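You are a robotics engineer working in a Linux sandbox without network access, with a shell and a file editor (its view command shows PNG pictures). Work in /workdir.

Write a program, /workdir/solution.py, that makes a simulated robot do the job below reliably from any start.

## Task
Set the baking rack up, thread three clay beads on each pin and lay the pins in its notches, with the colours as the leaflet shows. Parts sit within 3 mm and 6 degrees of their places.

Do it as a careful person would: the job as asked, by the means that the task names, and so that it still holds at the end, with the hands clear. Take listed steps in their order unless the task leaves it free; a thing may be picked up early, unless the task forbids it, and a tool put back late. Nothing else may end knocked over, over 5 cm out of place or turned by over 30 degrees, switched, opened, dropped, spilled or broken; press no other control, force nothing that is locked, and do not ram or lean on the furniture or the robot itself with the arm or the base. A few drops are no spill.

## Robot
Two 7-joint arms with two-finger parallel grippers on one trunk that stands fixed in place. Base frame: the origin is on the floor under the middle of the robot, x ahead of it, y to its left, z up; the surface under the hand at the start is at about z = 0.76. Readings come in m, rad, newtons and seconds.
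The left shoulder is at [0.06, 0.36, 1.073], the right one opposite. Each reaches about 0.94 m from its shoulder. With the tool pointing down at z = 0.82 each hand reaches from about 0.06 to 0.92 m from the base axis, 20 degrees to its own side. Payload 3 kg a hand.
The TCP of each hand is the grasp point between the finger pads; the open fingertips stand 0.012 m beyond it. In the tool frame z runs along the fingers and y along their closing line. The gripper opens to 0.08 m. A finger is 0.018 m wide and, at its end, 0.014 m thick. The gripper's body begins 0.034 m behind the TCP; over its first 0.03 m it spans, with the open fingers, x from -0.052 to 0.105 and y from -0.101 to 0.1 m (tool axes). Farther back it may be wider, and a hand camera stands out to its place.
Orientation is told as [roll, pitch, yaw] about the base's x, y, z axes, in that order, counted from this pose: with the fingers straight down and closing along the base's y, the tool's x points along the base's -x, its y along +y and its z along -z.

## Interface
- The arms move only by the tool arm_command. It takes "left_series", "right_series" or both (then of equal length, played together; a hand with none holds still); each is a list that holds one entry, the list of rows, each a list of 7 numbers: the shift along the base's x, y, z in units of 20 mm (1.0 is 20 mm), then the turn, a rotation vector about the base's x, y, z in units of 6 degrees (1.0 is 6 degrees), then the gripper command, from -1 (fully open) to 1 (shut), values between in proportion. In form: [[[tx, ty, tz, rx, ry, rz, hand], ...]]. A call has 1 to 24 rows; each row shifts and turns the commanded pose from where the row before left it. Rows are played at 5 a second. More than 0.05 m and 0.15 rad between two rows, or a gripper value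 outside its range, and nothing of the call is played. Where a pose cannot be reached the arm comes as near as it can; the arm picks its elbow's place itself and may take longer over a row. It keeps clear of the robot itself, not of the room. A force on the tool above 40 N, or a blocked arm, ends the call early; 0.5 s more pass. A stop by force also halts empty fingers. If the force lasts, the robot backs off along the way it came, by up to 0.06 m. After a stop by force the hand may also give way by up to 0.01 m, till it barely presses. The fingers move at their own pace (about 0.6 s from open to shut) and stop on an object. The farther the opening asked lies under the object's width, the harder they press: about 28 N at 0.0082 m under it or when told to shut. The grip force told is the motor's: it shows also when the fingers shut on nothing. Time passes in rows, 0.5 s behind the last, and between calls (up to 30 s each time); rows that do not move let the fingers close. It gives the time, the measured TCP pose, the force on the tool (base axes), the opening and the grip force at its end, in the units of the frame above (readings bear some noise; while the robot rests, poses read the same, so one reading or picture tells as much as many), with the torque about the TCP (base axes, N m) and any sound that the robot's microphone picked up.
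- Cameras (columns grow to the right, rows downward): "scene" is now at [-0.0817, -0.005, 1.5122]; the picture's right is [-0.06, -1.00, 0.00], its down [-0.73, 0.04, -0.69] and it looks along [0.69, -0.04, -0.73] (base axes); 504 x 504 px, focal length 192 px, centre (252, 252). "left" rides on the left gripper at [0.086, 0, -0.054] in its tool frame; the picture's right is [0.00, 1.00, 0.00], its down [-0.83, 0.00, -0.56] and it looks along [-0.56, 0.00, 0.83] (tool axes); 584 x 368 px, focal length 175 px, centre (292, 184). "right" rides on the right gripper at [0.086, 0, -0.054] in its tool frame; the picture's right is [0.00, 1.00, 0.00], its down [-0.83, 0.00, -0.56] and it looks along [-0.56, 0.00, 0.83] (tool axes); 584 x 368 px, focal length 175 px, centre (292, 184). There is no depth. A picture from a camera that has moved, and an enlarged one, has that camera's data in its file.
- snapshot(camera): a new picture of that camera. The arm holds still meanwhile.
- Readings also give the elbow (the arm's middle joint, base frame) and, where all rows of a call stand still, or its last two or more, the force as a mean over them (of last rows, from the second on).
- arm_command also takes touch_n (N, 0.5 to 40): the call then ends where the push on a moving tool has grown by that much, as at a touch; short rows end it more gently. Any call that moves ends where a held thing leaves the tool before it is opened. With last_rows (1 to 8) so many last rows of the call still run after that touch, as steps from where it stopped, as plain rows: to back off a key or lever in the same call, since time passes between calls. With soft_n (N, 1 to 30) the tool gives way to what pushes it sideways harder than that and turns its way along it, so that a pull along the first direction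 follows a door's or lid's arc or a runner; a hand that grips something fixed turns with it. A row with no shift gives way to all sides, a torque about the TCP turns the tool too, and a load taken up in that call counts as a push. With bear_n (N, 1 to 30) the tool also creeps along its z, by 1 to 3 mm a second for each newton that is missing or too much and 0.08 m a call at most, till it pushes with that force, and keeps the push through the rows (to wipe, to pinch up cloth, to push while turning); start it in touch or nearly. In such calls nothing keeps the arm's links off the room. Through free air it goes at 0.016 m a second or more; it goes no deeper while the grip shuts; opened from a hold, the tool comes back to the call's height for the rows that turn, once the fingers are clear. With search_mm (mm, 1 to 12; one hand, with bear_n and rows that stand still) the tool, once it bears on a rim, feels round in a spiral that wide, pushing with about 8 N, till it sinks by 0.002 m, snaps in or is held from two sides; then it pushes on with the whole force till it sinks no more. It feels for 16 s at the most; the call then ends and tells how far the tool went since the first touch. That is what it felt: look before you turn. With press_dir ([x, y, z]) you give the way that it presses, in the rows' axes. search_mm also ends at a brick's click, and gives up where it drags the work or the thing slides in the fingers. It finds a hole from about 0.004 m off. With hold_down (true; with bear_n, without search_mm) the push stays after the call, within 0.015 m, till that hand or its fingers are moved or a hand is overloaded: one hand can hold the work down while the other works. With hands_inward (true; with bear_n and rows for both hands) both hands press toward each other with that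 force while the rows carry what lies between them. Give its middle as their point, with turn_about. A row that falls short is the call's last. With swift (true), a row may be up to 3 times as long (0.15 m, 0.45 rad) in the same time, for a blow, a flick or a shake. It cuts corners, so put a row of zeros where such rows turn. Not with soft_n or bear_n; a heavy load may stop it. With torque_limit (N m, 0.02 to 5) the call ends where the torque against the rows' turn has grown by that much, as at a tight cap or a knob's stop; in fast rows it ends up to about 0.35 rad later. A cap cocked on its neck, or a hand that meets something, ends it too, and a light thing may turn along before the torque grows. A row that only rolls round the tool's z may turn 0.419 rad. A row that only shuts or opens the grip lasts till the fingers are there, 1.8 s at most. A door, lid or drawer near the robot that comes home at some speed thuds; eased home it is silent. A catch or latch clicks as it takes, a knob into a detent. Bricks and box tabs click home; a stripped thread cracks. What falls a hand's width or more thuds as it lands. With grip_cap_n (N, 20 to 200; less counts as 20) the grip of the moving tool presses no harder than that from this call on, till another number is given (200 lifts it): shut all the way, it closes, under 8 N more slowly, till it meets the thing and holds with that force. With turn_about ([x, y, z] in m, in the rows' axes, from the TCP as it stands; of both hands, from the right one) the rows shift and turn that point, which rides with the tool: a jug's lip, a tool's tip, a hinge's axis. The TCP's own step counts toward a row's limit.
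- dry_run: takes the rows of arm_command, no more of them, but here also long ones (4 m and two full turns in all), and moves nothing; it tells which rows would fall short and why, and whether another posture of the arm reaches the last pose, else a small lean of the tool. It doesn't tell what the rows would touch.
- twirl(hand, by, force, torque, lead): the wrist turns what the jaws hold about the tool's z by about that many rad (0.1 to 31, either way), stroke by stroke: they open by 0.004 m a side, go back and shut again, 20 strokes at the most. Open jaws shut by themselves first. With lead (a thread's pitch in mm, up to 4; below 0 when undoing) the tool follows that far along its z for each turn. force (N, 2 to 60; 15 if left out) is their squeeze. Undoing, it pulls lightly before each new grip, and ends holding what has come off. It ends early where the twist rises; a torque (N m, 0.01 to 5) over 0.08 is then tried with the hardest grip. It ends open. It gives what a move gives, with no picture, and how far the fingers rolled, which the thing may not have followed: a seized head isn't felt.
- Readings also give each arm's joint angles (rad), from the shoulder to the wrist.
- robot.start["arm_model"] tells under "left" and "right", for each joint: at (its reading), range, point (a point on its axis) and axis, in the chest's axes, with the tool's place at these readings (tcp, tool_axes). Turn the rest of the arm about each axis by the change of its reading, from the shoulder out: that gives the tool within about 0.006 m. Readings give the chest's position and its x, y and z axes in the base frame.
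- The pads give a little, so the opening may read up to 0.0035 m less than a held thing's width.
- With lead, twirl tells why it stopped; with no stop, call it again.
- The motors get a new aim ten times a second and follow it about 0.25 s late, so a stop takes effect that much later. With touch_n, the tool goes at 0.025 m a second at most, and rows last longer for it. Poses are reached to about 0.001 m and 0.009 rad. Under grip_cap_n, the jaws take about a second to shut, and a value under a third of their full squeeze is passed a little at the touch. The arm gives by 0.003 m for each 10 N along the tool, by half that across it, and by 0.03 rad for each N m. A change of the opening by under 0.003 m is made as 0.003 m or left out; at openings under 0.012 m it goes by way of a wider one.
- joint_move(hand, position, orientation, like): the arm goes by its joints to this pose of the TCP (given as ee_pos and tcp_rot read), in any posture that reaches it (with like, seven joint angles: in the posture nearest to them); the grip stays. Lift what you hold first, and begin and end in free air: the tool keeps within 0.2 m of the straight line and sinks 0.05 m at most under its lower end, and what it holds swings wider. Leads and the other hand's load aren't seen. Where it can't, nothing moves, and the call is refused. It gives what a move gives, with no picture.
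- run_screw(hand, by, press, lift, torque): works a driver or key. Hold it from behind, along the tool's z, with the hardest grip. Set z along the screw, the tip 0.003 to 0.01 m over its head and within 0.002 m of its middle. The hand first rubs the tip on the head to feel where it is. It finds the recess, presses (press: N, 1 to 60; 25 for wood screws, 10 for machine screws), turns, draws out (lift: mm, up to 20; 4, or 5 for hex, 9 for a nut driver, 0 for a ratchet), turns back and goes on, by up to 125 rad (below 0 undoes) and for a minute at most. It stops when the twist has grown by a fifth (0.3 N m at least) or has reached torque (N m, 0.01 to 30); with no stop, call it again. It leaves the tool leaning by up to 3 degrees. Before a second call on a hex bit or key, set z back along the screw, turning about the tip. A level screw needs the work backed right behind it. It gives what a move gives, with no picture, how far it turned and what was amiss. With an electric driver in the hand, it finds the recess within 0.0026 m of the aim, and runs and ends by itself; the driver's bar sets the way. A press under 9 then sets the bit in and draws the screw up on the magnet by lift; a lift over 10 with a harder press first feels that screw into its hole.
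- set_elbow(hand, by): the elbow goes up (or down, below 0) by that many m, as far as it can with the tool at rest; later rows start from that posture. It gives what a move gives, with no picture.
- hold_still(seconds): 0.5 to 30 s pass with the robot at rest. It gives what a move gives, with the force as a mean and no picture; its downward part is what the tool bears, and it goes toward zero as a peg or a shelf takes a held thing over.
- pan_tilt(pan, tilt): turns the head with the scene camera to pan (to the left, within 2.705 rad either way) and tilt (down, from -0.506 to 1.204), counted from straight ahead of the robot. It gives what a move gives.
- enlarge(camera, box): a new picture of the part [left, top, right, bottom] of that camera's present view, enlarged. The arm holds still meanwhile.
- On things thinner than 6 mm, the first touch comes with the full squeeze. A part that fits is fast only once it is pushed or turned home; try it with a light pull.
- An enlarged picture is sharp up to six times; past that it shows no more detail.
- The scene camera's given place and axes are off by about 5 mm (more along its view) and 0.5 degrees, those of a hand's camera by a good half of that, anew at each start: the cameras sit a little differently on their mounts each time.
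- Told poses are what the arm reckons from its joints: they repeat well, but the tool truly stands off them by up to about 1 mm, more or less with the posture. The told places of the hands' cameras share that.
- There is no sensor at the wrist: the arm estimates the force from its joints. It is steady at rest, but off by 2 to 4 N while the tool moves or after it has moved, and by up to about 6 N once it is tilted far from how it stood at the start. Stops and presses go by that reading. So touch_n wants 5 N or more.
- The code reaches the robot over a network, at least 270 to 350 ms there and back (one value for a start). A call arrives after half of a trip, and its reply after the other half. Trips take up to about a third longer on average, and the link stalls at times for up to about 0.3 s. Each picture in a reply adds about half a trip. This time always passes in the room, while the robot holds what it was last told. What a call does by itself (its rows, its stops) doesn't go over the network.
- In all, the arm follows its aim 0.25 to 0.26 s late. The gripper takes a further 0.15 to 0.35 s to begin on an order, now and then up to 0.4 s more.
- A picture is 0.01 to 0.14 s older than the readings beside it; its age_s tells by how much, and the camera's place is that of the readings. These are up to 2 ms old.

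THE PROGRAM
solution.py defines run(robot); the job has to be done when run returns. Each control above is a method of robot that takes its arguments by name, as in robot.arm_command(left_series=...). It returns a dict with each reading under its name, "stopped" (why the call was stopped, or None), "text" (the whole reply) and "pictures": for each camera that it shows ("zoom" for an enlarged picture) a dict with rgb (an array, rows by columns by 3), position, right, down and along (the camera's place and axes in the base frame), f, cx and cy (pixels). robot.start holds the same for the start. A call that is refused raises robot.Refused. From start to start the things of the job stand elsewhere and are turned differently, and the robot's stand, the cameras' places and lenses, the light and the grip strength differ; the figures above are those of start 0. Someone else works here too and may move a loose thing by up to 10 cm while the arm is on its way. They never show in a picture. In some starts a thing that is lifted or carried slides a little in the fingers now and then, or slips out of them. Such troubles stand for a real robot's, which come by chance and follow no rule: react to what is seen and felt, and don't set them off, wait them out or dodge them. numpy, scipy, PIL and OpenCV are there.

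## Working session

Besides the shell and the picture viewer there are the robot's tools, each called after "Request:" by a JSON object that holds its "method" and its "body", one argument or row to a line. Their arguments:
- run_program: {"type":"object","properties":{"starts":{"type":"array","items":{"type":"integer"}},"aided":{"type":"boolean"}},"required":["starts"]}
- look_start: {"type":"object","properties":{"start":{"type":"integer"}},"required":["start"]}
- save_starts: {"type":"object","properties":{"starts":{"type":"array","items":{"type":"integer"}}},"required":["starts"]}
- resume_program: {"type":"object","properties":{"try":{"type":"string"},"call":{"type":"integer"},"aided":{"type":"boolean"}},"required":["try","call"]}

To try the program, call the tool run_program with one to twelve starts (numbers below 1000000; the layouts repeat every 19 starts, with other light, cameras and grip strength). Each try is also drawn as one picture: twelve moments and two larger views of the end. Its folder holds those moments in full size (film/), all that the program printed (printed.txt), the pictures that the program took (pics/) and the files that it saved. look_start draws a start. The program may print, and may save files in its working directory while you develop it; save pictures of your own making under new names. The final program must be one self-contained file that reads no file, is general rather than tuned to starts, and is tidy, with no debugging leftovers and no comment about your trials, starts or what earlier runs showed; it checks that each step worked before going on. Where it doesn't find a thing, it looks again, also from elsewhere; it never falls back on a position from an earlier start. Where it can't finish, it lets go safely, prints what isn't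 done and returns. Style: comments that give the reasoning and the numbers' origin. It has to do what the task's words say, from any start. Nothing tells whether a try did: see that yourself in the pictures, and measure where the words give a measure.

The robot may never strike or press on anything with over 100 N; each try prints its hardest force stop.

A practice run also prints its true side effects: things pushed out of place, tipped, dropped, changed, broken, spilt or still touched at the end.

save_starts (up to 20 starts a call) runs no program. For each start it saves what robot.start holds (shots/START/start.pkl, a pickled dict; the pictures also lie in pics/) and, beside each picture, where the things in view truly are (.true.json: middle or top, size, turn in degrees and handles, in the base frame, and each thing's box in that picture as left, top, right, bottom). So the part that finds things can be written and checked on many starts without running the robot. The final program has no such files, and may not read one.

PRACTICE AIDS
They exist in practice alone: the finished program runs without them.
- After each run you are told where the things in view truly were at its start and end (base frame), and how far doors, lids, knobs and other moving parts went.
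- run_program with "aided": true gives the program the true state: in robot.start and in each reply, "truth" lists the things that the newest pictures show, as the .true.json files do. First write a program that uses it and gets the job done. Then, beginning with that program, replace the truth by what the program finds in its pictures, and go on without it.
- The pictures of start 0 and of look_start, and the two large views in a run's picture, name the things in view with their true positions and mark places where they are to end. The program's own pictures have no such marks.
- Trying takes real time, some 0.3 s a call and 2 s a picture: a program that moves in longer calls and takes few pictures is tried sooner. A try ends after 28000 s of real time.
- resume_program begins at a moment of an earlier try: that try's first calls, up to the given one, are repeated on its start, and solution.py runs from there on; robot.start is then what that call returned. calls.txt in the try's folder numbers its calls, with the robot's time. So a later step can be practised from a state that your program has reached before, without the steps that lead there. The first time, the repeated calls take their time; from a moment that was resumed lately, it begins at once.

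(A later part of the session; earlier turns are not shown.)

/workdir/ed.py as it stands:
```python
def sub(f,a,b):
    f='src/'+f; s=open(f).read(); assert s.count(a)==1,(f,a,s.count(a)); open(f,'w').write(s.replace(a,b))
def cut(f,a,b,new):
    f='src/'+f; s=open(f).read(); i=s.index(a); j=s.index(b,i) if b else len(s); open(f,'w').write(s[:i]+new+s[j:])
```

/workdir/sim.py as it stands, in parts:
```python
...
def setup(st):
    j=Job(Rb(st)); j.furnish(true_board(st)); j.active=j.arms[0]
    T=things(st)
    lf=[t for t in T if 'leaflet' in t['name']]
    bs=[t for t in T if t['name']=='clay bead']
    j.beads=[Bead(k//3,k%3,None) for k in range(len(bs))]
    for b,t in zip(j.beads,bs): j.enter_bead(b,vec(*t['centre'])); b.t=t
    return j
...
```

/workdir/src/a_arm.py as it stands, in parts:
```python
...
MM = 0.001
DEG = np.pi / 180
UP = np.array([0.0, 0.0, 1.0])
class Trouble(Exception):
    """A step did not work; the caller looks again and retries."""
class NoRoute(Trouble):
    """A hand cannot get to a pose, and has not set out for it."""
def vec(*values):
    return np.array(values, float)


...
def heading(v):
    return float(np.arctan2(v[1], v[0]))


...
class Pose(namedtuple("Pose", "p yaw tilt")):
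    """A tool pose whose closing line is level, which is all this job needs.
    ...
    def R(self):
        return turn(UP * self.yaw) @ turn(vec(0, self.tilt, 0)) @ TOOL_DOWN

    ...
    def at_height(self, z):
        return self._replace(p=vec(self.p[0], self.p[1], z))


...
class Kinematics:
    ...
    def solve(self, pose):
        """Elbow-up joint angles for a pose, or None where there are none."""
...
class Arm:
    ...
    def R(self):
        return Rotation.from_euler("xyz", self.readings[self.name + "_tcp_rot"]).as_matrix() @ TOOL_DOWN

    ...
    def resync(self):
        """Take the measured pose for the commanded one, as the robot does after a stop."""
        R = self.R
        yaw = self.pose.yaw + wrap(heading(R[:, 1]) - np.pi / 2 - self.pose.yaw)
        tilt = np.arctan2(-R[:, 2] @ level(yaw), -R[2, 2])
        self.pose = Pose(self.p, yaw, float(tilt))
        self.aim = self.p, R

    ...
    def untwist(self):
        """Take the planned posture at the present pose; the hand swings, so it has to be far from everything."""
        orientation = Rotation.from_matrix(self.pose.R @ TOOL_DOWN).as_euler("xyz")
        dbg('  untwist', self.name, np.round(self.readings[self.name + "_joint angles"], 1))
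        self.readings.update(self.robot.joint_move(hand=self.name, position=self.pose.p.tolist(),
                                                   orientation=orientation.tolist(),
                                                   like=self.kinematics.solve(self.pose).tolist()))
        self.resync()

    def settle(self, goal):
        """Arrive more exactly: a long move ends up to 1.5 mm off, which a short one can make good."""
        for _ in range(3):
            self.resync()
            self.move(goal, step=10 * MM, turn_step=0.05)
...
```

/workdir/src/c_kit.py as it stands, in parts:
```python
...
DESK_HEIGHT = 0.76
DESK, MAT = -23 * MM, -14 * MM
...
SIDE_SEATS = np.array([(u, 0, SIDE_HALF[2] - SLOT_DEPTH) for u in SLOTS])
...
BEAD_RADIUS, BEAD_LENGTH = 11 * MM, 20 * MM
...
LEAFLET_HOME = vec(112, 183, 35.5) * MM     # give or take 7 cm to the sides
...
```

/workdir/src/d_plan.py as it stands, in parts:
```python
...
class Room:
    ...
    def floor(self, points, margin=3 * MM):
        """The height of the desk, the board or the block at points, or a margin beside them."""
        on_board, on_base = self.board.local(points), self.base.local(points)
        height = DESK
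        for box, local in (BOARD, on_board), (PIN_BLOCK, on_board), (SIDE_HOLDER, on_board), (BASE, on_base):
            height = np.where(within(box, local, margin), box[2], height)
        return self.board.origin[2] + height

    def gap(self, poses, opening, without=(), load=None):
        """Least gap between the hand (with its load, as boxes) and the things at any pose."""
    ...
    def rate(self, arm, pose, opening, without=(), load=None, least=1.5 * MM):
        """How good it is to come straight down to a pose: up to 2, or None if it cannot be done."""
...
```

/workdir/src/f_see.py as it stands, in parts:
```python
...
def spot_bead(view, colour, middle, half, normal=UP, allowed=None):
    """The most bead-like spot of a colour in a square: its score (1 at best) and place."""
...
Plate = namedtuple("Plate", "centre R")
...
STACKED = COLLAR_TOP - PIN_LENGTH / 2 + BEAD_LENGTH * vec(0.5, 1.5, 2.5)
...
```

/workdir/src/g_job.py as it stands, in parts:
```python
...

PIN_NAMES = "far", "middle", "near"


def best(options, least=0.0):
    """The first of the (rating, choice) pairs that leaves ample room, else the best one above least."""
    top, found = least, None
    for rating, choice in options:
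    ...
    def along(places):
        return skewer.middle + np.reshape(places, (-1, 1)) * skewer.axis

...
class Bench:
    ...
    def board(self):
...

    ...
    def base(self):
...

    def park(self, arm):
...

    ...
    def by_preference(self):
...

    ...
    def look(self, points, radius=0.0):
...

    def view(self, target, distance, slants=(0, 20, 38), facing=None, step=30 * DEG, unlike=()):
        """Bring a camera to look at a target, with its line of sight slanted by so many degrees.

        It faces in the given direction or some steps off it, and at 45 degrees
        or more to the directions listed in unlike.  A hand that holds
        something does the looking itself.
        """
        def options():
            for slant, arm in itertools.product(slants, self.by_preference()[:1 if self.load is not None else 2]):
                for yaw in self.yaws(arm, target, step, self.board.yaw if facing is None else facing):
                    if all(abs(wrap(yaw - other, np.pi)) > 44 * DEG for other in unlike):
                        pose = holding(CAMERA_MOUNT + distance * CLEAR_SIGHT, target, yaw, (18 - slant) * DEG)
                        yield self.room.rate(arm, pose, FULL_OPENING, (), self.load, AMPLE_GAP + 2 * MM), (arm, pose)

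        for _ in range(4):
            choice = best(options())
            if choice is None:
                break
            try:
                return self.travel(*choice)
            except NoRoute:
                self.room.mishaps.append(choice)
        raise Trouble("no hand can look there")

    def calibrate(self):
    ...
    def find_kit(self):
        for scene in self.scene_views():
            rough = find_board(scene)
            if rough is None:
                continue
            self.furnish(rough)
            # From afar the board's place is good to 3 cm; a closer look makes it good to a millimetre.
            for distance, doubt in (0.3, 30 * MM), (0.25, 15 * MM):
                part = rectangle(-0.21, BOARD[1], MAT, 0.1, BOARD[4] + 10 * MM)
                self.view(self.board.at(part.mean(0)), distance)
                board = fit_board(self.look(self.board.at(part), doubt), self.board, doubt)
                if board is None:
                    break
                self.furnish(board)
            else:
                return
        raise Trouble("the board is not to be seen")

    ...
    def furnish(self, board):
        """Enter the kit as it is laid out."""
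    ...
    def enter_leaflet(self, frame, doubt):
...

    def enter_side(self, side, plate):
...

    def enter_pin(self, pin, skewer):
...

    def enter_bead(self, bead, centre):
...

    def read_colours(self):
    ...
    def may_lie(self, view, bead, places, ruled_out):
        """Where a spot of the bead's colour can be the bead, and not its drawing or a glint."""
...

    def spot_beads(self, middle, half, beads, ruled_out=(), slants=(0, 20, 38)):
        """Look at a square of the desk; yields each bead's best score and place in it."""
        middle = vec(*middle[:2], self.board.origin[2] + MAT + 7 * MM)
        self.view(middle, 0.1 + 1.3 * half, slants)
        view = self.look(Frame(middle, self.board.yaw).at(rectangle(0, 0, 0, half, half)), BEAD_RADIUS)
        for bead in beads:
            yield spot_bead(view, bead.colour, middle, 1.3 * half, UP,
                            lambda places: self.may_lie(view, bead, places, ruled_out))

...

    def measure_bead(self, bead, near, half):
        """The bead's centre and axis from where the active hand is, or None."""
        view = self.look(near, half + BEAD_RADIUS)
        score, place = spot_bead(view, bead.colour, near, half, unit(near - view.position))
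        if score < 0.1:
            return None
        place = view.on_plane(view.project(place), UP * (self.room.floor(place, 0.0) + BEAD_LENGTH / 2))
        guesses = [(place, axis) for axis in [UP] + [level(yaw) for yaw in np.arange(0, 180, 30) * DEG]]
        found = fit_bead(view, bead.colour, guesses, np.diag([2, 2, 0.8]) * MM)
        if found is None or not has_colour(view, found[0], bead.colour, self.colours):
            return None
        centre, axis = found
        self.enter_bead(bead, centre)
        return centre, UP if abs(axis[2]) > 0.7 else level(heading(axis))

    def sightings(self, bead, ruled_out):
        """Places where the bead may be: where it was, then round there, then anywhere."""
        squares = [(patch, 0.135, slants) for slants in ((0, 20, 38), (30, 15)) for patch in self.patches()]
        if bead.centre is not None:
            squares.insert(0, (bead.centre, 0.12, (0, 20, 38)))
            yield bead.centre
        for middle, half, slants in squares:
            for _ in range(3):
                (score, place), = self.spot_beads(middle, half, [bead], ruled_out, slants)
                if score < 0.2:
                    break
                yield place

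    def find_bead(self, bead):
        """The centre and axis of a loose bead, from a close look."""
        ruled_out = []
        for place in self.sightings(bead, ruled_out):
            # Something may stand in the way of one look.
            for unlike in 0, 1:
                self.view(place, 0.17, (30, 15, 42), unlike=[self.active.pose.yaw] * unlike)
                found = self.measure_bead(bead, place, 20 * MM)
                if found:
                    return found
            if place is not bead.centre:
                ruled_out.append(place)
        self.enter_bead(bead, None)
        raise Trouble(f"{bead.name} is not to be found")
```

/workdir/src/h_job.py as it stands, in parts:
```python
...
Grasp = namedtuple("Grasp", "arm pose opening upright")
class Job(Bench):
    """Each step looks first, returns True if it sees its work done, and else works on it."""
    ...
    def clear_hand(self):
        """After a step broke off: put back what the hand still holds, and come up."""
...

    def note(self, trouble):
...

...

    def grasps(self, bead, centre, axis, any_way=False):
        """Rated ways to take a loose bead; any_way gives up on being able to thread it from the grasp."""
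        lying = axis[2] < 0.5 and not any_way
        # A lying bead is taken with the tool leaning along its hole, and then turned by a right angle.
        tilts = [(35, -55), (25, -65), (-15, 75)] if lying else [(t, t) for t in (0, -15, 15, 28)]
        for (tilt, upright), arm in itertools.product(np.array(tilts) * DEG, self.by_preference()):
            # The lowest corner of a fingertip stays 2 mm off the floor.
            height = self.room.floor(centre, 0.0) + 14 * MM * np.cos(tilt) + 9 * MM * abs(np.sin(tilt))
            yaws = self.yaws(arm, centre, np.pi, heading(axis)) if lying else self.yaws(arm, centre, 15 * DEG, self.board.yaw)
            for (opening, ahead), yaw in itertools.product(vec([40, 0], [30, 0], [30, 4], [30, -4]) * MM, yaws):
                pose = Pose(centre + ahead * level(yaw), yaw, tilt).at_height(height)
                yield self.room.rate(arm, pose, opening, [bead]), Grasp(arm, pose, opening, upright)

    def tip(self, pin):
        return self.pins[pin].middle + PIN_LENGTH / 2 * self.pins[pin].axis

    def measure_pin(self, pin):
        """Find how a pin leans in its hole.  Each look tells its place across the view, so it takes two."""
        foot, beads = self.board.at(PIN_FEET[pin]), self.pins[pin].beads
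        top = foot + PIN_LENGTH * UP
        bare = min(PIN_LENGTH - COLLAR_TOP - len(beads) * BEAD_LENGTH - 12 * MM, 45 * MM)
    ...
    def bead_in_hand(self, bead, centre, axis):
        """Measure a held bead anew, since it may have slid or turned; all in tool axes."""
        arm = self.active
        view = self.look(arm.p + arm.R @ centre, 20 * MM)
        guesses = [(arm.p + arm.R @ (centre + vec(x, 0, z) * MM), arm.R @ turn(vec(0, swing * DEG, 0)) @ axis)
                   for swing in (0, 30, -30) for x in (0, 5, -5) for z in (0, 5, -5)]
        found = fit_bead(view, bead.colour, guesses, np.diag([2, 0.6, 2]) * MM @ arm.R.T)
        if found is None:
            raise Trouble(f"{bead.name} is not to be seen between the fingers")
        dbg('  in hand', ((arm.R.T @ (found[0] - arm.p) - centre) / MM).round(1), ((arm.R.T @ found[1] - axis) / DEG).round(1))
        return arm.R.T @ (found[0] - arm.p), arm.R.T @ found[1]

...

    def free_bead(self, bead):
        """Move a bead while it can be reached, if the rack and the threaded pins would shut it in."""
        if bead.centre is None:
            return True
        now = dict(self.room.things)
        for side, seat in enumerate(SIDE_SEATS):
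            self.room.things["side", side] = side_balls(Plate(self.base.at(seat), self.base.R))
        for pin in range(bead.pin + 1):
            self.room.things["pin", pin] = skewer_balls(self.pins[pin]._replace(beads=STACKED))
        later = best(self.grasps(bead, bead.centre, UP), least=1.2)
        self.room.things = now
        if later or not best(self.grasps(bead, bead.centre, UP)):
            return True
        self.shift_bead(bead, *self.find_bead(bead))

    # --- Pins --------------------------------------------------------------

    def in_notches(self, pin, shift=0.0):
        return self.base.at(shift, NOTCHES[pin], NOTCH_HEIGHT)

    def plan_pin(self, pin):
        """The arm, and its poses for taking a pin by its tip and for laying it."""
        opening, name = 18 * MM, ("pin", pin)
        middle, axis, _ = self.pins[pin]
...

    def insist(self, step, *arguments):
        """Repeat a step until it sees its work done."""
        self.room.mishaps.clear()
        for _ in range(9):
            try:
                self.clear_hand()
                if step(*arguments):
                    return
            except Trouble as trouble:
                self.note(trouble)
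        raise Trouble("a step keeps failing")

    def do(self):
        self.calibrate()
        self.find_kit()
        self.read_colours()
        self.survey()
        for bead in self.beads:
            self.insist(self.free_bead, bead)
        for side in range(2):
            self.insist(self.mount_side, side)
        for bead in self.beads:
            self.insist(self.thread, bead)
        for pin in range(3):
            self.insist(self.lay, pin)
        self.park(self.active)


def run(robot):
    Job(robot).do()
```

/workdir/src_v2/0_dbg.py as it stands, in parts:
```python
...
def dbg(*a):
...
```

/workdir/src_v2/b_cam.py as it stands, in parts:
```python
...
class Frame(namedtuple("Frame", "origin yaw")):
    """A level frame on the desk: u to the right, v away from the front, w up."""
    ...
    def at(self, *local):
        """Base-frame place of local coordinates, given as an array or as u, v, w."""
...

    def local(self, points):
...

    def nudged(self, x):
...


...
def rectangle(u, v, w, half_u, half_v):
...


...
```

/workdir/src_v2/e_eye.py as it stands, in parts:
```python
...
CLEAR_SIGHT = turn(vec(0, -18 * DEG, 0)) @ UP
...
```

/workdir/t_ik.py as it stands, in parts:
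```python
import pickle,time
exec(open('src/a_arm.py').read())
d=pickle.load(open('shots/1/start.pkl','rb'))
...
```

```bash
cd /workdir && python3 - <<'E'
from ed import *
sub('h_job.py','np.diag([2, 0.6, 2]) * MM @ arm.R.T)','np.diag([2, 0.6, 2]) * MM @ arm.R.T, held=True)')
cut('h_job.py','    def grasps(self','    def tip(self','''    def grasps(self, bead, centre, axis, any_way=False):
        """Rated ways to take a loose bead; any_way gives up on being able to thread it from the grasp."""
        lying = axis[2] < 0.5 and not any_way
        # A lying bead is taken with the tool leaning along its hole, and then turned by a right angle.
        tilts = [(35, -55), (25, -65), (-15, 75)] if lying else [(t, t) for t in (0, -15, 15, 28)]
        # The opening, and how far the fingers stand ahead of the bead and aside of it.
        stances = [(40, 0, 0), (30, 0, 0), (30, 4, 0), (30, -4, 0)]
        if any_way:
            # Where the hand has no room over the bead, one of the closing fingers sweeps it along.
            stances += [(30 + 2 * abs(aside), ahead, aside) for aside in (12, -12, 24, -24) for ahead in (0, 4, -4)]
        for (tilt, upright), arm in itertools.product(np.array(tilts) * DEG, self.by_preference()):
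            # The lowest corner of a fingertip stays 2.5 mm off the floor.
            height = self.room.floor(centre, 0.0) + 2.5 * MM + 12 * MM * np.cos(tilt) + 9 * MM * abs(np.sin(tilt))
            yaws = self.yaws(arm, centre, np.pi, heading(axis)) if lying else self.yaws(arm, centre, 15 * DEG, self.board.yaw)
            for (opening, ahead, aside), yaw in itertools.product(np.array(stances) * MM, yaws):
                pose = Pose(Frame(centre, yaw).at(ahead, aside, 0), yaw, tilt).at_height(height)
                if self.room.gap([pose], 2 * BEAD_RADIUS, [bead]) > 0:
                    yield self.room.rate(arm, pose, opening, [bead]), Grasp(arm, pose, opening, upright)

''')
E
cat > t2.py <<'E'
from sim import *
for st in map(int,sys.argv[1:]):
    j=setup(st); j.enter_leaflet(Frame(j.board.at(LEAFLET_HOME),j.board.yaw),0.0)
    for b in j.beads: j.enter_bead(b,None)
    for side in range(2): j.enter_side(side,Plate(j.base.at(SIDE_SEATS[side]),j.base.R))
    for p in range(3): j.enter_pin(p,j.pins[p]._replace(beads=STACKED))
    b=j.beads[0]; t0=time.time()
    print(st); 
    for v in (60,40,25,8,-10,-25,-40,-58,-75,-90):
        row=''
        for u in (-184,-170,-110,-100,-86,-72,-20,0,20,72):
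            c=j.board.at(u*MM,v*MM,0); c[2]=j.room.floor(c,0.0)+.01
            top=0
            for r,g in j.grasps(b,c,UP,True):
                top=max(top,r or 0)
                if top>1.3: break
            row+=' %.1f'%top
        print('%4d'%v,row)
    print(time.time()-t0)
E
(python3 t2.py 2 > v/a.txt & python3 t2.py 13 > v/b.txt; wait); paste v/a.txt v/b.txt
```

```text
2	13
  60  1.5 1.6 0.0 0.0 1.3 1.4 1.7 1.4 1.7 2.0	  60  0.0 0.0 0.0 0.0 0.7 0.4 1.3 1.6 1.4 1.7
  40  1.7 1.9 0.0 1.1 1.4 1.2 1.5 1.3 1.5 2.0	  40  0.0 0.0 0.0 0.0 1.4 1.0 1.5 1.8 1.5 2.0
  25  1.4 1.4 0.0 1.2 1.5 1.4 1.5 1.3 1.5 2.0	  25  0.0 0.0 0.0 1.2 1.3 1.3 1.5 1.3 1.5 2.0
   8  2.0 1.9 0.0 0.0 1.5 1.3 1.5 1.4 1.5 2.0	   8  0.0 0.0 0.0 0.0 1.5 1.3 1.5 1.4 1.5 2.0
 -10  1.4 1.4 0.0 0.7 1.5 1.4 1.5 1.3 1.5 2.0	 -10  0.0 0.0 0.0 1.4 1.5 1.4 1.5 1.3 1.5 2.0
 -25  1.7 1.9 0.0 0.0 1.4 1.2 1.5 1.3 1.5 2.0	 -25  0.0 0.0 0.0 1.2 1.4 1.2 1.5 1.3 1.5 2.0
 -40  1.4 1.4 0.0 0.0 1.4 1.2 1.4 1.8 1.4 2.0	 -40  1.4 1.8 0.0 1.4 1.4 1.4 1.5 1.3 1.5 2.0
 -58  2.0 1.9 0.0 0.0 1.4 1.4 1.6 1.6 1.6 1.8	 -58  1.4 1.5 0.0 0.0 1.5 1.3 1.5 1.3 1.5 2.0
 -75  1.4 1.4 0.0 1.0 1.4 1.3 0.0 0.0 0.0 1.3	 -75  1.4 1.4 0.0 1.2 1.5 1.5 0.0 0.0 0.0 1.6
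 -90  1.6 1.8 1.3 1.6 1.5 1.4 1.4 1.4 1.5 1.5	 -90  1.7 1.9 1.9 1.7 1.4 1.5 1.5 1.9 1.6 1.6
49.43886876106262	55.83568239212036
```

```bash
cd /workdir && python3 - <<'E'
from ed import *
sub('h_job.py','for t in (0, -15, 15, 28)]','for t in (0, -8, 8, -16, 16, 28, 40)]')
E
sed -i 's/(-184,-170,-110,-100,-86,-72,-20,0,20,72)/(-184,-170,-110,-104,-98,-86)/' t2.py
(python3 t2.py 2 11 > v/a.txt & python3 t2.py 13 5 > v/b.txt; wait); paste v/a.txt v/b.txt
```

```text
2	13
  60  1.5 1.7 1.3 1.3 1.4 1.3	  60  0.0 0.0 0.0 0.0 0.0 1.1
  40  1.6 1.5 1.5 1.4 1.3 1.4	  40  0.0 0.0 1.3 1.2 1.1 1.3
  25  1.8 1.5 1.5 1.4 1.3 1.5	  25  0.0 0.0 1.4 1.3 1.3 1.3
   8  1.9 1.5 1.5 1.4 1.3 1.5	   8  0.0 0.0 1.5 1.4 1.3 1.5
 -10  1.8 1.5 1.5 1.4 1.3 1.5	 -10  0.0 0.0 1.5 1.4 1.3 1.5
 -25  1.6 1.5 1.5 1.4 1.3 1.4	 -25  1.3 1.4 1.5 1.4 1.3 1.4
 -40  1.8 1.5 1.4 1.3 1.2 1.4	 -40  1.7 1.5 1.5 1.4 1.4 1.4
 -58  1.9 1.5 1.4 1.3 1.2 1.4	 -58  1.9 1.5 1.5 1.4 1.4 1.5
 -75  1.8 1.5 1.3 1.3 1.2 1.4	 -75  1.8 1.5 1.5 1.5 1.6 1.5
 -90  1.4 1.3 1.3 1.3 1.6 1.3	 -90  1.6 1.5 1.5 1.4 1.4 1.4
59.97370791435242	69.04060673713684
11	5
  60  0.0 0.0 0.5 0.5 1.4 1.3	  60  1.5 1.7 1.3 1.3 1.4 1.3
  40  0.0 0.0 1.5 1.4 1.3 1.4	  40  1.6 1.5 1.5 1.4 1.3 1.4
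  25  1.6 1.5 1.5 1.4 1.3 1.5	  25  1.8 1.5 1.5 1.4 1.3 1.5
   8  1.5 1.3 1.5 1.4 1.3 1.5	   8  1.9 1.5 1.5 1.4 1.3 1.5
 -10  1.7 1.5 1.5 1.4 1.3 1.5	 -10  1.8 1.5 1.5 1.4 1.3 1.5
 -25  1.6 1.5 1.5 1.4 1.3 1.4	 -25  1.6 1.5 1.5 1.4 1.2 1.4
 -40  1.8 1.5 1.5 1.4 1.4 1.4	 -40  1.8 1.5 1.1 1.1 0.9 1.2
 -58  1.9 1.5 1.5 1.4 1.4 1.5	 -58  1.9 1.5 1.1 1.0 0.9 1.2
 -75  1.8 1.5 1.5 1.5 1.6 1.5	 -75  1.8 1.5 1.2 1.1 1.0 1.2
 -90  1.6 1.5 1.5 1.4 1.4 1.4	 -90  1.3 1.5 1.0 1.0 1.3 1.3
52.30848813056946	80.73856282234192
```

```bash
cd /workdir && python3 - <<'E'
from ed import *
cut('h_job.py','    def free_bead(self','    # --- Pins ---','')
sub('h_job.py','''        for bead in self.beads:
            self.insist(self.free_bead, bead)
''','')
sub('g_job.py','''            for slant, arm in itertools.product(slants, self.by_preference()[:1 if self.load is not None else 2]):
''','''            arms = self.by_preference()[:1 if self.load is not None else 2]
            for scale, slant, arm in itertools.product((1, 0.8, 1.25), slants, arms):
''')
sub('g_job.py','CAMERA_MOUNT + distance * CLEAR_SIGHT','CAMERA_MOUNT + scale * distance * CLEAR_SIGHT')
sub('g_job.py','raise Trouble("no hand can look there")','raise NoRoute("no hand can look there")')
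sub('g_job.py','''                if board is None:
                    break
                self.furnish(board)
''','''                if board is None:
                    break
                # A picture tells the height to 2 mm at best, so where it bears out the told one, that is kept.
                rise = DESK_HEIGHT - DESK - board.origin[2]
                self.furnish(board.nudged(vec(0, 0, rise * (abs(rise) < 5 * MM), 0)))
''')
cut('g_job.py','    def spot_beads(self','    def measure_bead(','''    def spot_beads(self, middle, half, beads, ruled_out=(), slants=(0, 20, 38, 50)):
        """Look at a square of the desk; gives each bead's best score and place in it."""
        middle = vec(*middle[:2], self.board.origin[2] + MAT + 7 * MM)
        try:
            self.view(middle, 0.1 + 1.3 * half, slants)
        except NoRoute:
            return [(0.0, middle)] * len(beads)
        view = self.look(Frame(middle, self.board.yaw).at(rectangle(0, 0, 0, half, half)), BEAD_RADIUS)
        return [spot_bead(view, bead.colour, middle, 1.3 * half, UP,
                          lambda places: self.may_lie(view, bead, places, ruled_out)) for bead in beads]

    def survey(self):
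        """Note roughly where each bead lies."""
        sightings = [self.spot_beads(patch, PATCH_HALF, self.beads) for patch in self.board.at(PATCHES)]
        for bead, seen in zip(self.beads, zip(*sightings)):
            score, place = max(seen, key=lambda sighting: sighting[0])
            self.enter_bead(bead, place if score > 0.2 else None)

''')
cut('g_job.py','    def sightings(self',None,'''    def sightings(self, bead, ruled_out):
        """Places where the bead may be: where it was, then round there, then anywhere."""
        patches = list(self.board.at(np.r_[PATCHES, FAR_PATCHES]))
        if bead.centre is not None:
            patches.insert(0, bead.centre)
            yield bead.centre
        # What is hidden from above may show from aside.
        for slants, middle in itertools.product([(0, 20, 38, 50), (35, 50, 20)], patches):
            for _ in range(3):
                (score, place), = self.spot_beads(middle, PATCH_HALF, [bead], ruled_out, slants)
                if score < 0.2:
                    break
                yield place

    def find_bead(self, bead):
        """The centre and axis of a loose bead, from a close look."""
        ruled_out = []
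        for place in self.sightings(bead, ruled_out):
            # Something may stand in the way of one look.
            for unlike in 0, 1:
                try:
                    self.view(place, 0.17, (30, 15, 42), unlike=[self.active.pose.yaw] * unlike)
                except NoRoute:
                    break
                found = self.measure_bead(bead, place, 20 * MM)
                if found:
                    return found
            if place is not bead.centre:
                ruled_out.append(place)
        self.enter_bead(bead, None)
        raise Trouble(f"{bead.name} is not to be found")
''')
sub('g_job.py','''PIN_NAMES = "far", "middle", "near"
''','''PIN_NAMES = "far", "middle", "near"
# Squares in which beads are sought: over the board and a hand's width round it, and where one may roll to.
PATCH_HALF = 135 * MM
PATCHES = vec([290, 55, 0], [290, -165, 0], [45, -165, 0], [45, 55, 0], [-200, 55, 0], [-200, -165, 0]) * MM
FAR_PATCHES = vec([-470, -130, 0], [-470, 130, 0], [-200, 300, 0], [560, 130, 0], [560, -130, 0]) * MM
''')
sub('a_arm.py','''        self.readings.update(self.robot.joint_move(hand=self.name, position=self.pose.p.tolist(),
                                                   orientation=orientation.tolist(),
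                                                   like=self.kinematics.solve(self.pose).tolist()))
        self.resync()
''','''        try:
            self.readings.update(self.robot.joint_move(hand=self.name, position=self.pose.p.tolist(),
                                                       orientation=orientation.tolist(),
                                                       like=self.kinematics.solve(self.pose).tolist()))
        except self.robot.Refused:
            dbg('  untwist refused')
            return      # nothing has moved, and every route is checked for the posture as it is
        self.resync()
''')
cut('h_job.py','    def insist(self',None,'''    def insist(self, step, *arguments):
        """Repeat a step until it sees its work done."""
        if self.room:
            self.room.mishaps.clear()
        for _ in range(10):
            try:
                self.clear_hand()
                if step(*arguments):
                    return
            except (Trouble, self.robot.Refused) as trouble:
                self.note(trouble)
        raise Trouble("a step keeps failing")

    def do(self):
        self.calibrate()
        self.find_kit()
        self.read_colours()
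        self.survey()
        for side in range(2):
            self.insist(self.mount_side, side)
        for bead in self.beads:
            self.insist(self.thread, bead)
        # Work on one pin may disturb the others, so the first two are looked at again.
        for pin in 0, 1, 2, 0, 1:
            self.insist(self.lay, pin)
        self.park(self.active)


def run(robot):
    Job(robot).do()
''')
E
cat > t2.py <<'E'
from sim import *
for st in map(int,sys.argv[1:]):
    j=setup(st); out=[]
    for side in range(2): j.enter_side(side,Plate(j.base.at(SIDE_SEATS[side]),j.base.R))
    for p in range(3): j.enter_pin(p,j.pins[p]._replace(beads=STACKED))
    for b in j.beads:
        top=0
        for r,g in j.grasps(b,b.centre,UP,True):
            top=max(top,r or 0)
            if top>1.6: break
        if top<1.6: out.append('%s %.2f'%((j.board.local(b.centre)/MM).round(),top))
    print(st,len(j.beads),out)
E
(python3 t2.py 0 1 2 3 4 5 6 7 8 9 > v/a.txt & python3 t2.py 10 11 12 13 14 15 16 17 18 > v/b.txt; wait); cat v/a.txt v/b.txt; ./mk.sh
```

```text
0 9 []
1 9 []
2 9 ['[-101.   34.   -4.] 1.49']
3 9 []
4 9 []
5 9 ['[250. 152. -13.] 0.00']
6 9 ['[246. 125. -13.] 0.00']
7 8 []
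8 9 []
9 9 ['[266. 156. -13.] 0.00']
10 9 ['[270. 123. -13.] 0.00']
11 9 ['[-103.  -14.   -4.] 1.50']
12 9 []
13 9 ['[-105.   -7.   -4.] 1.49']
14 9 []
15 9 []
16 9 []
17 9 []
18 9 []
```

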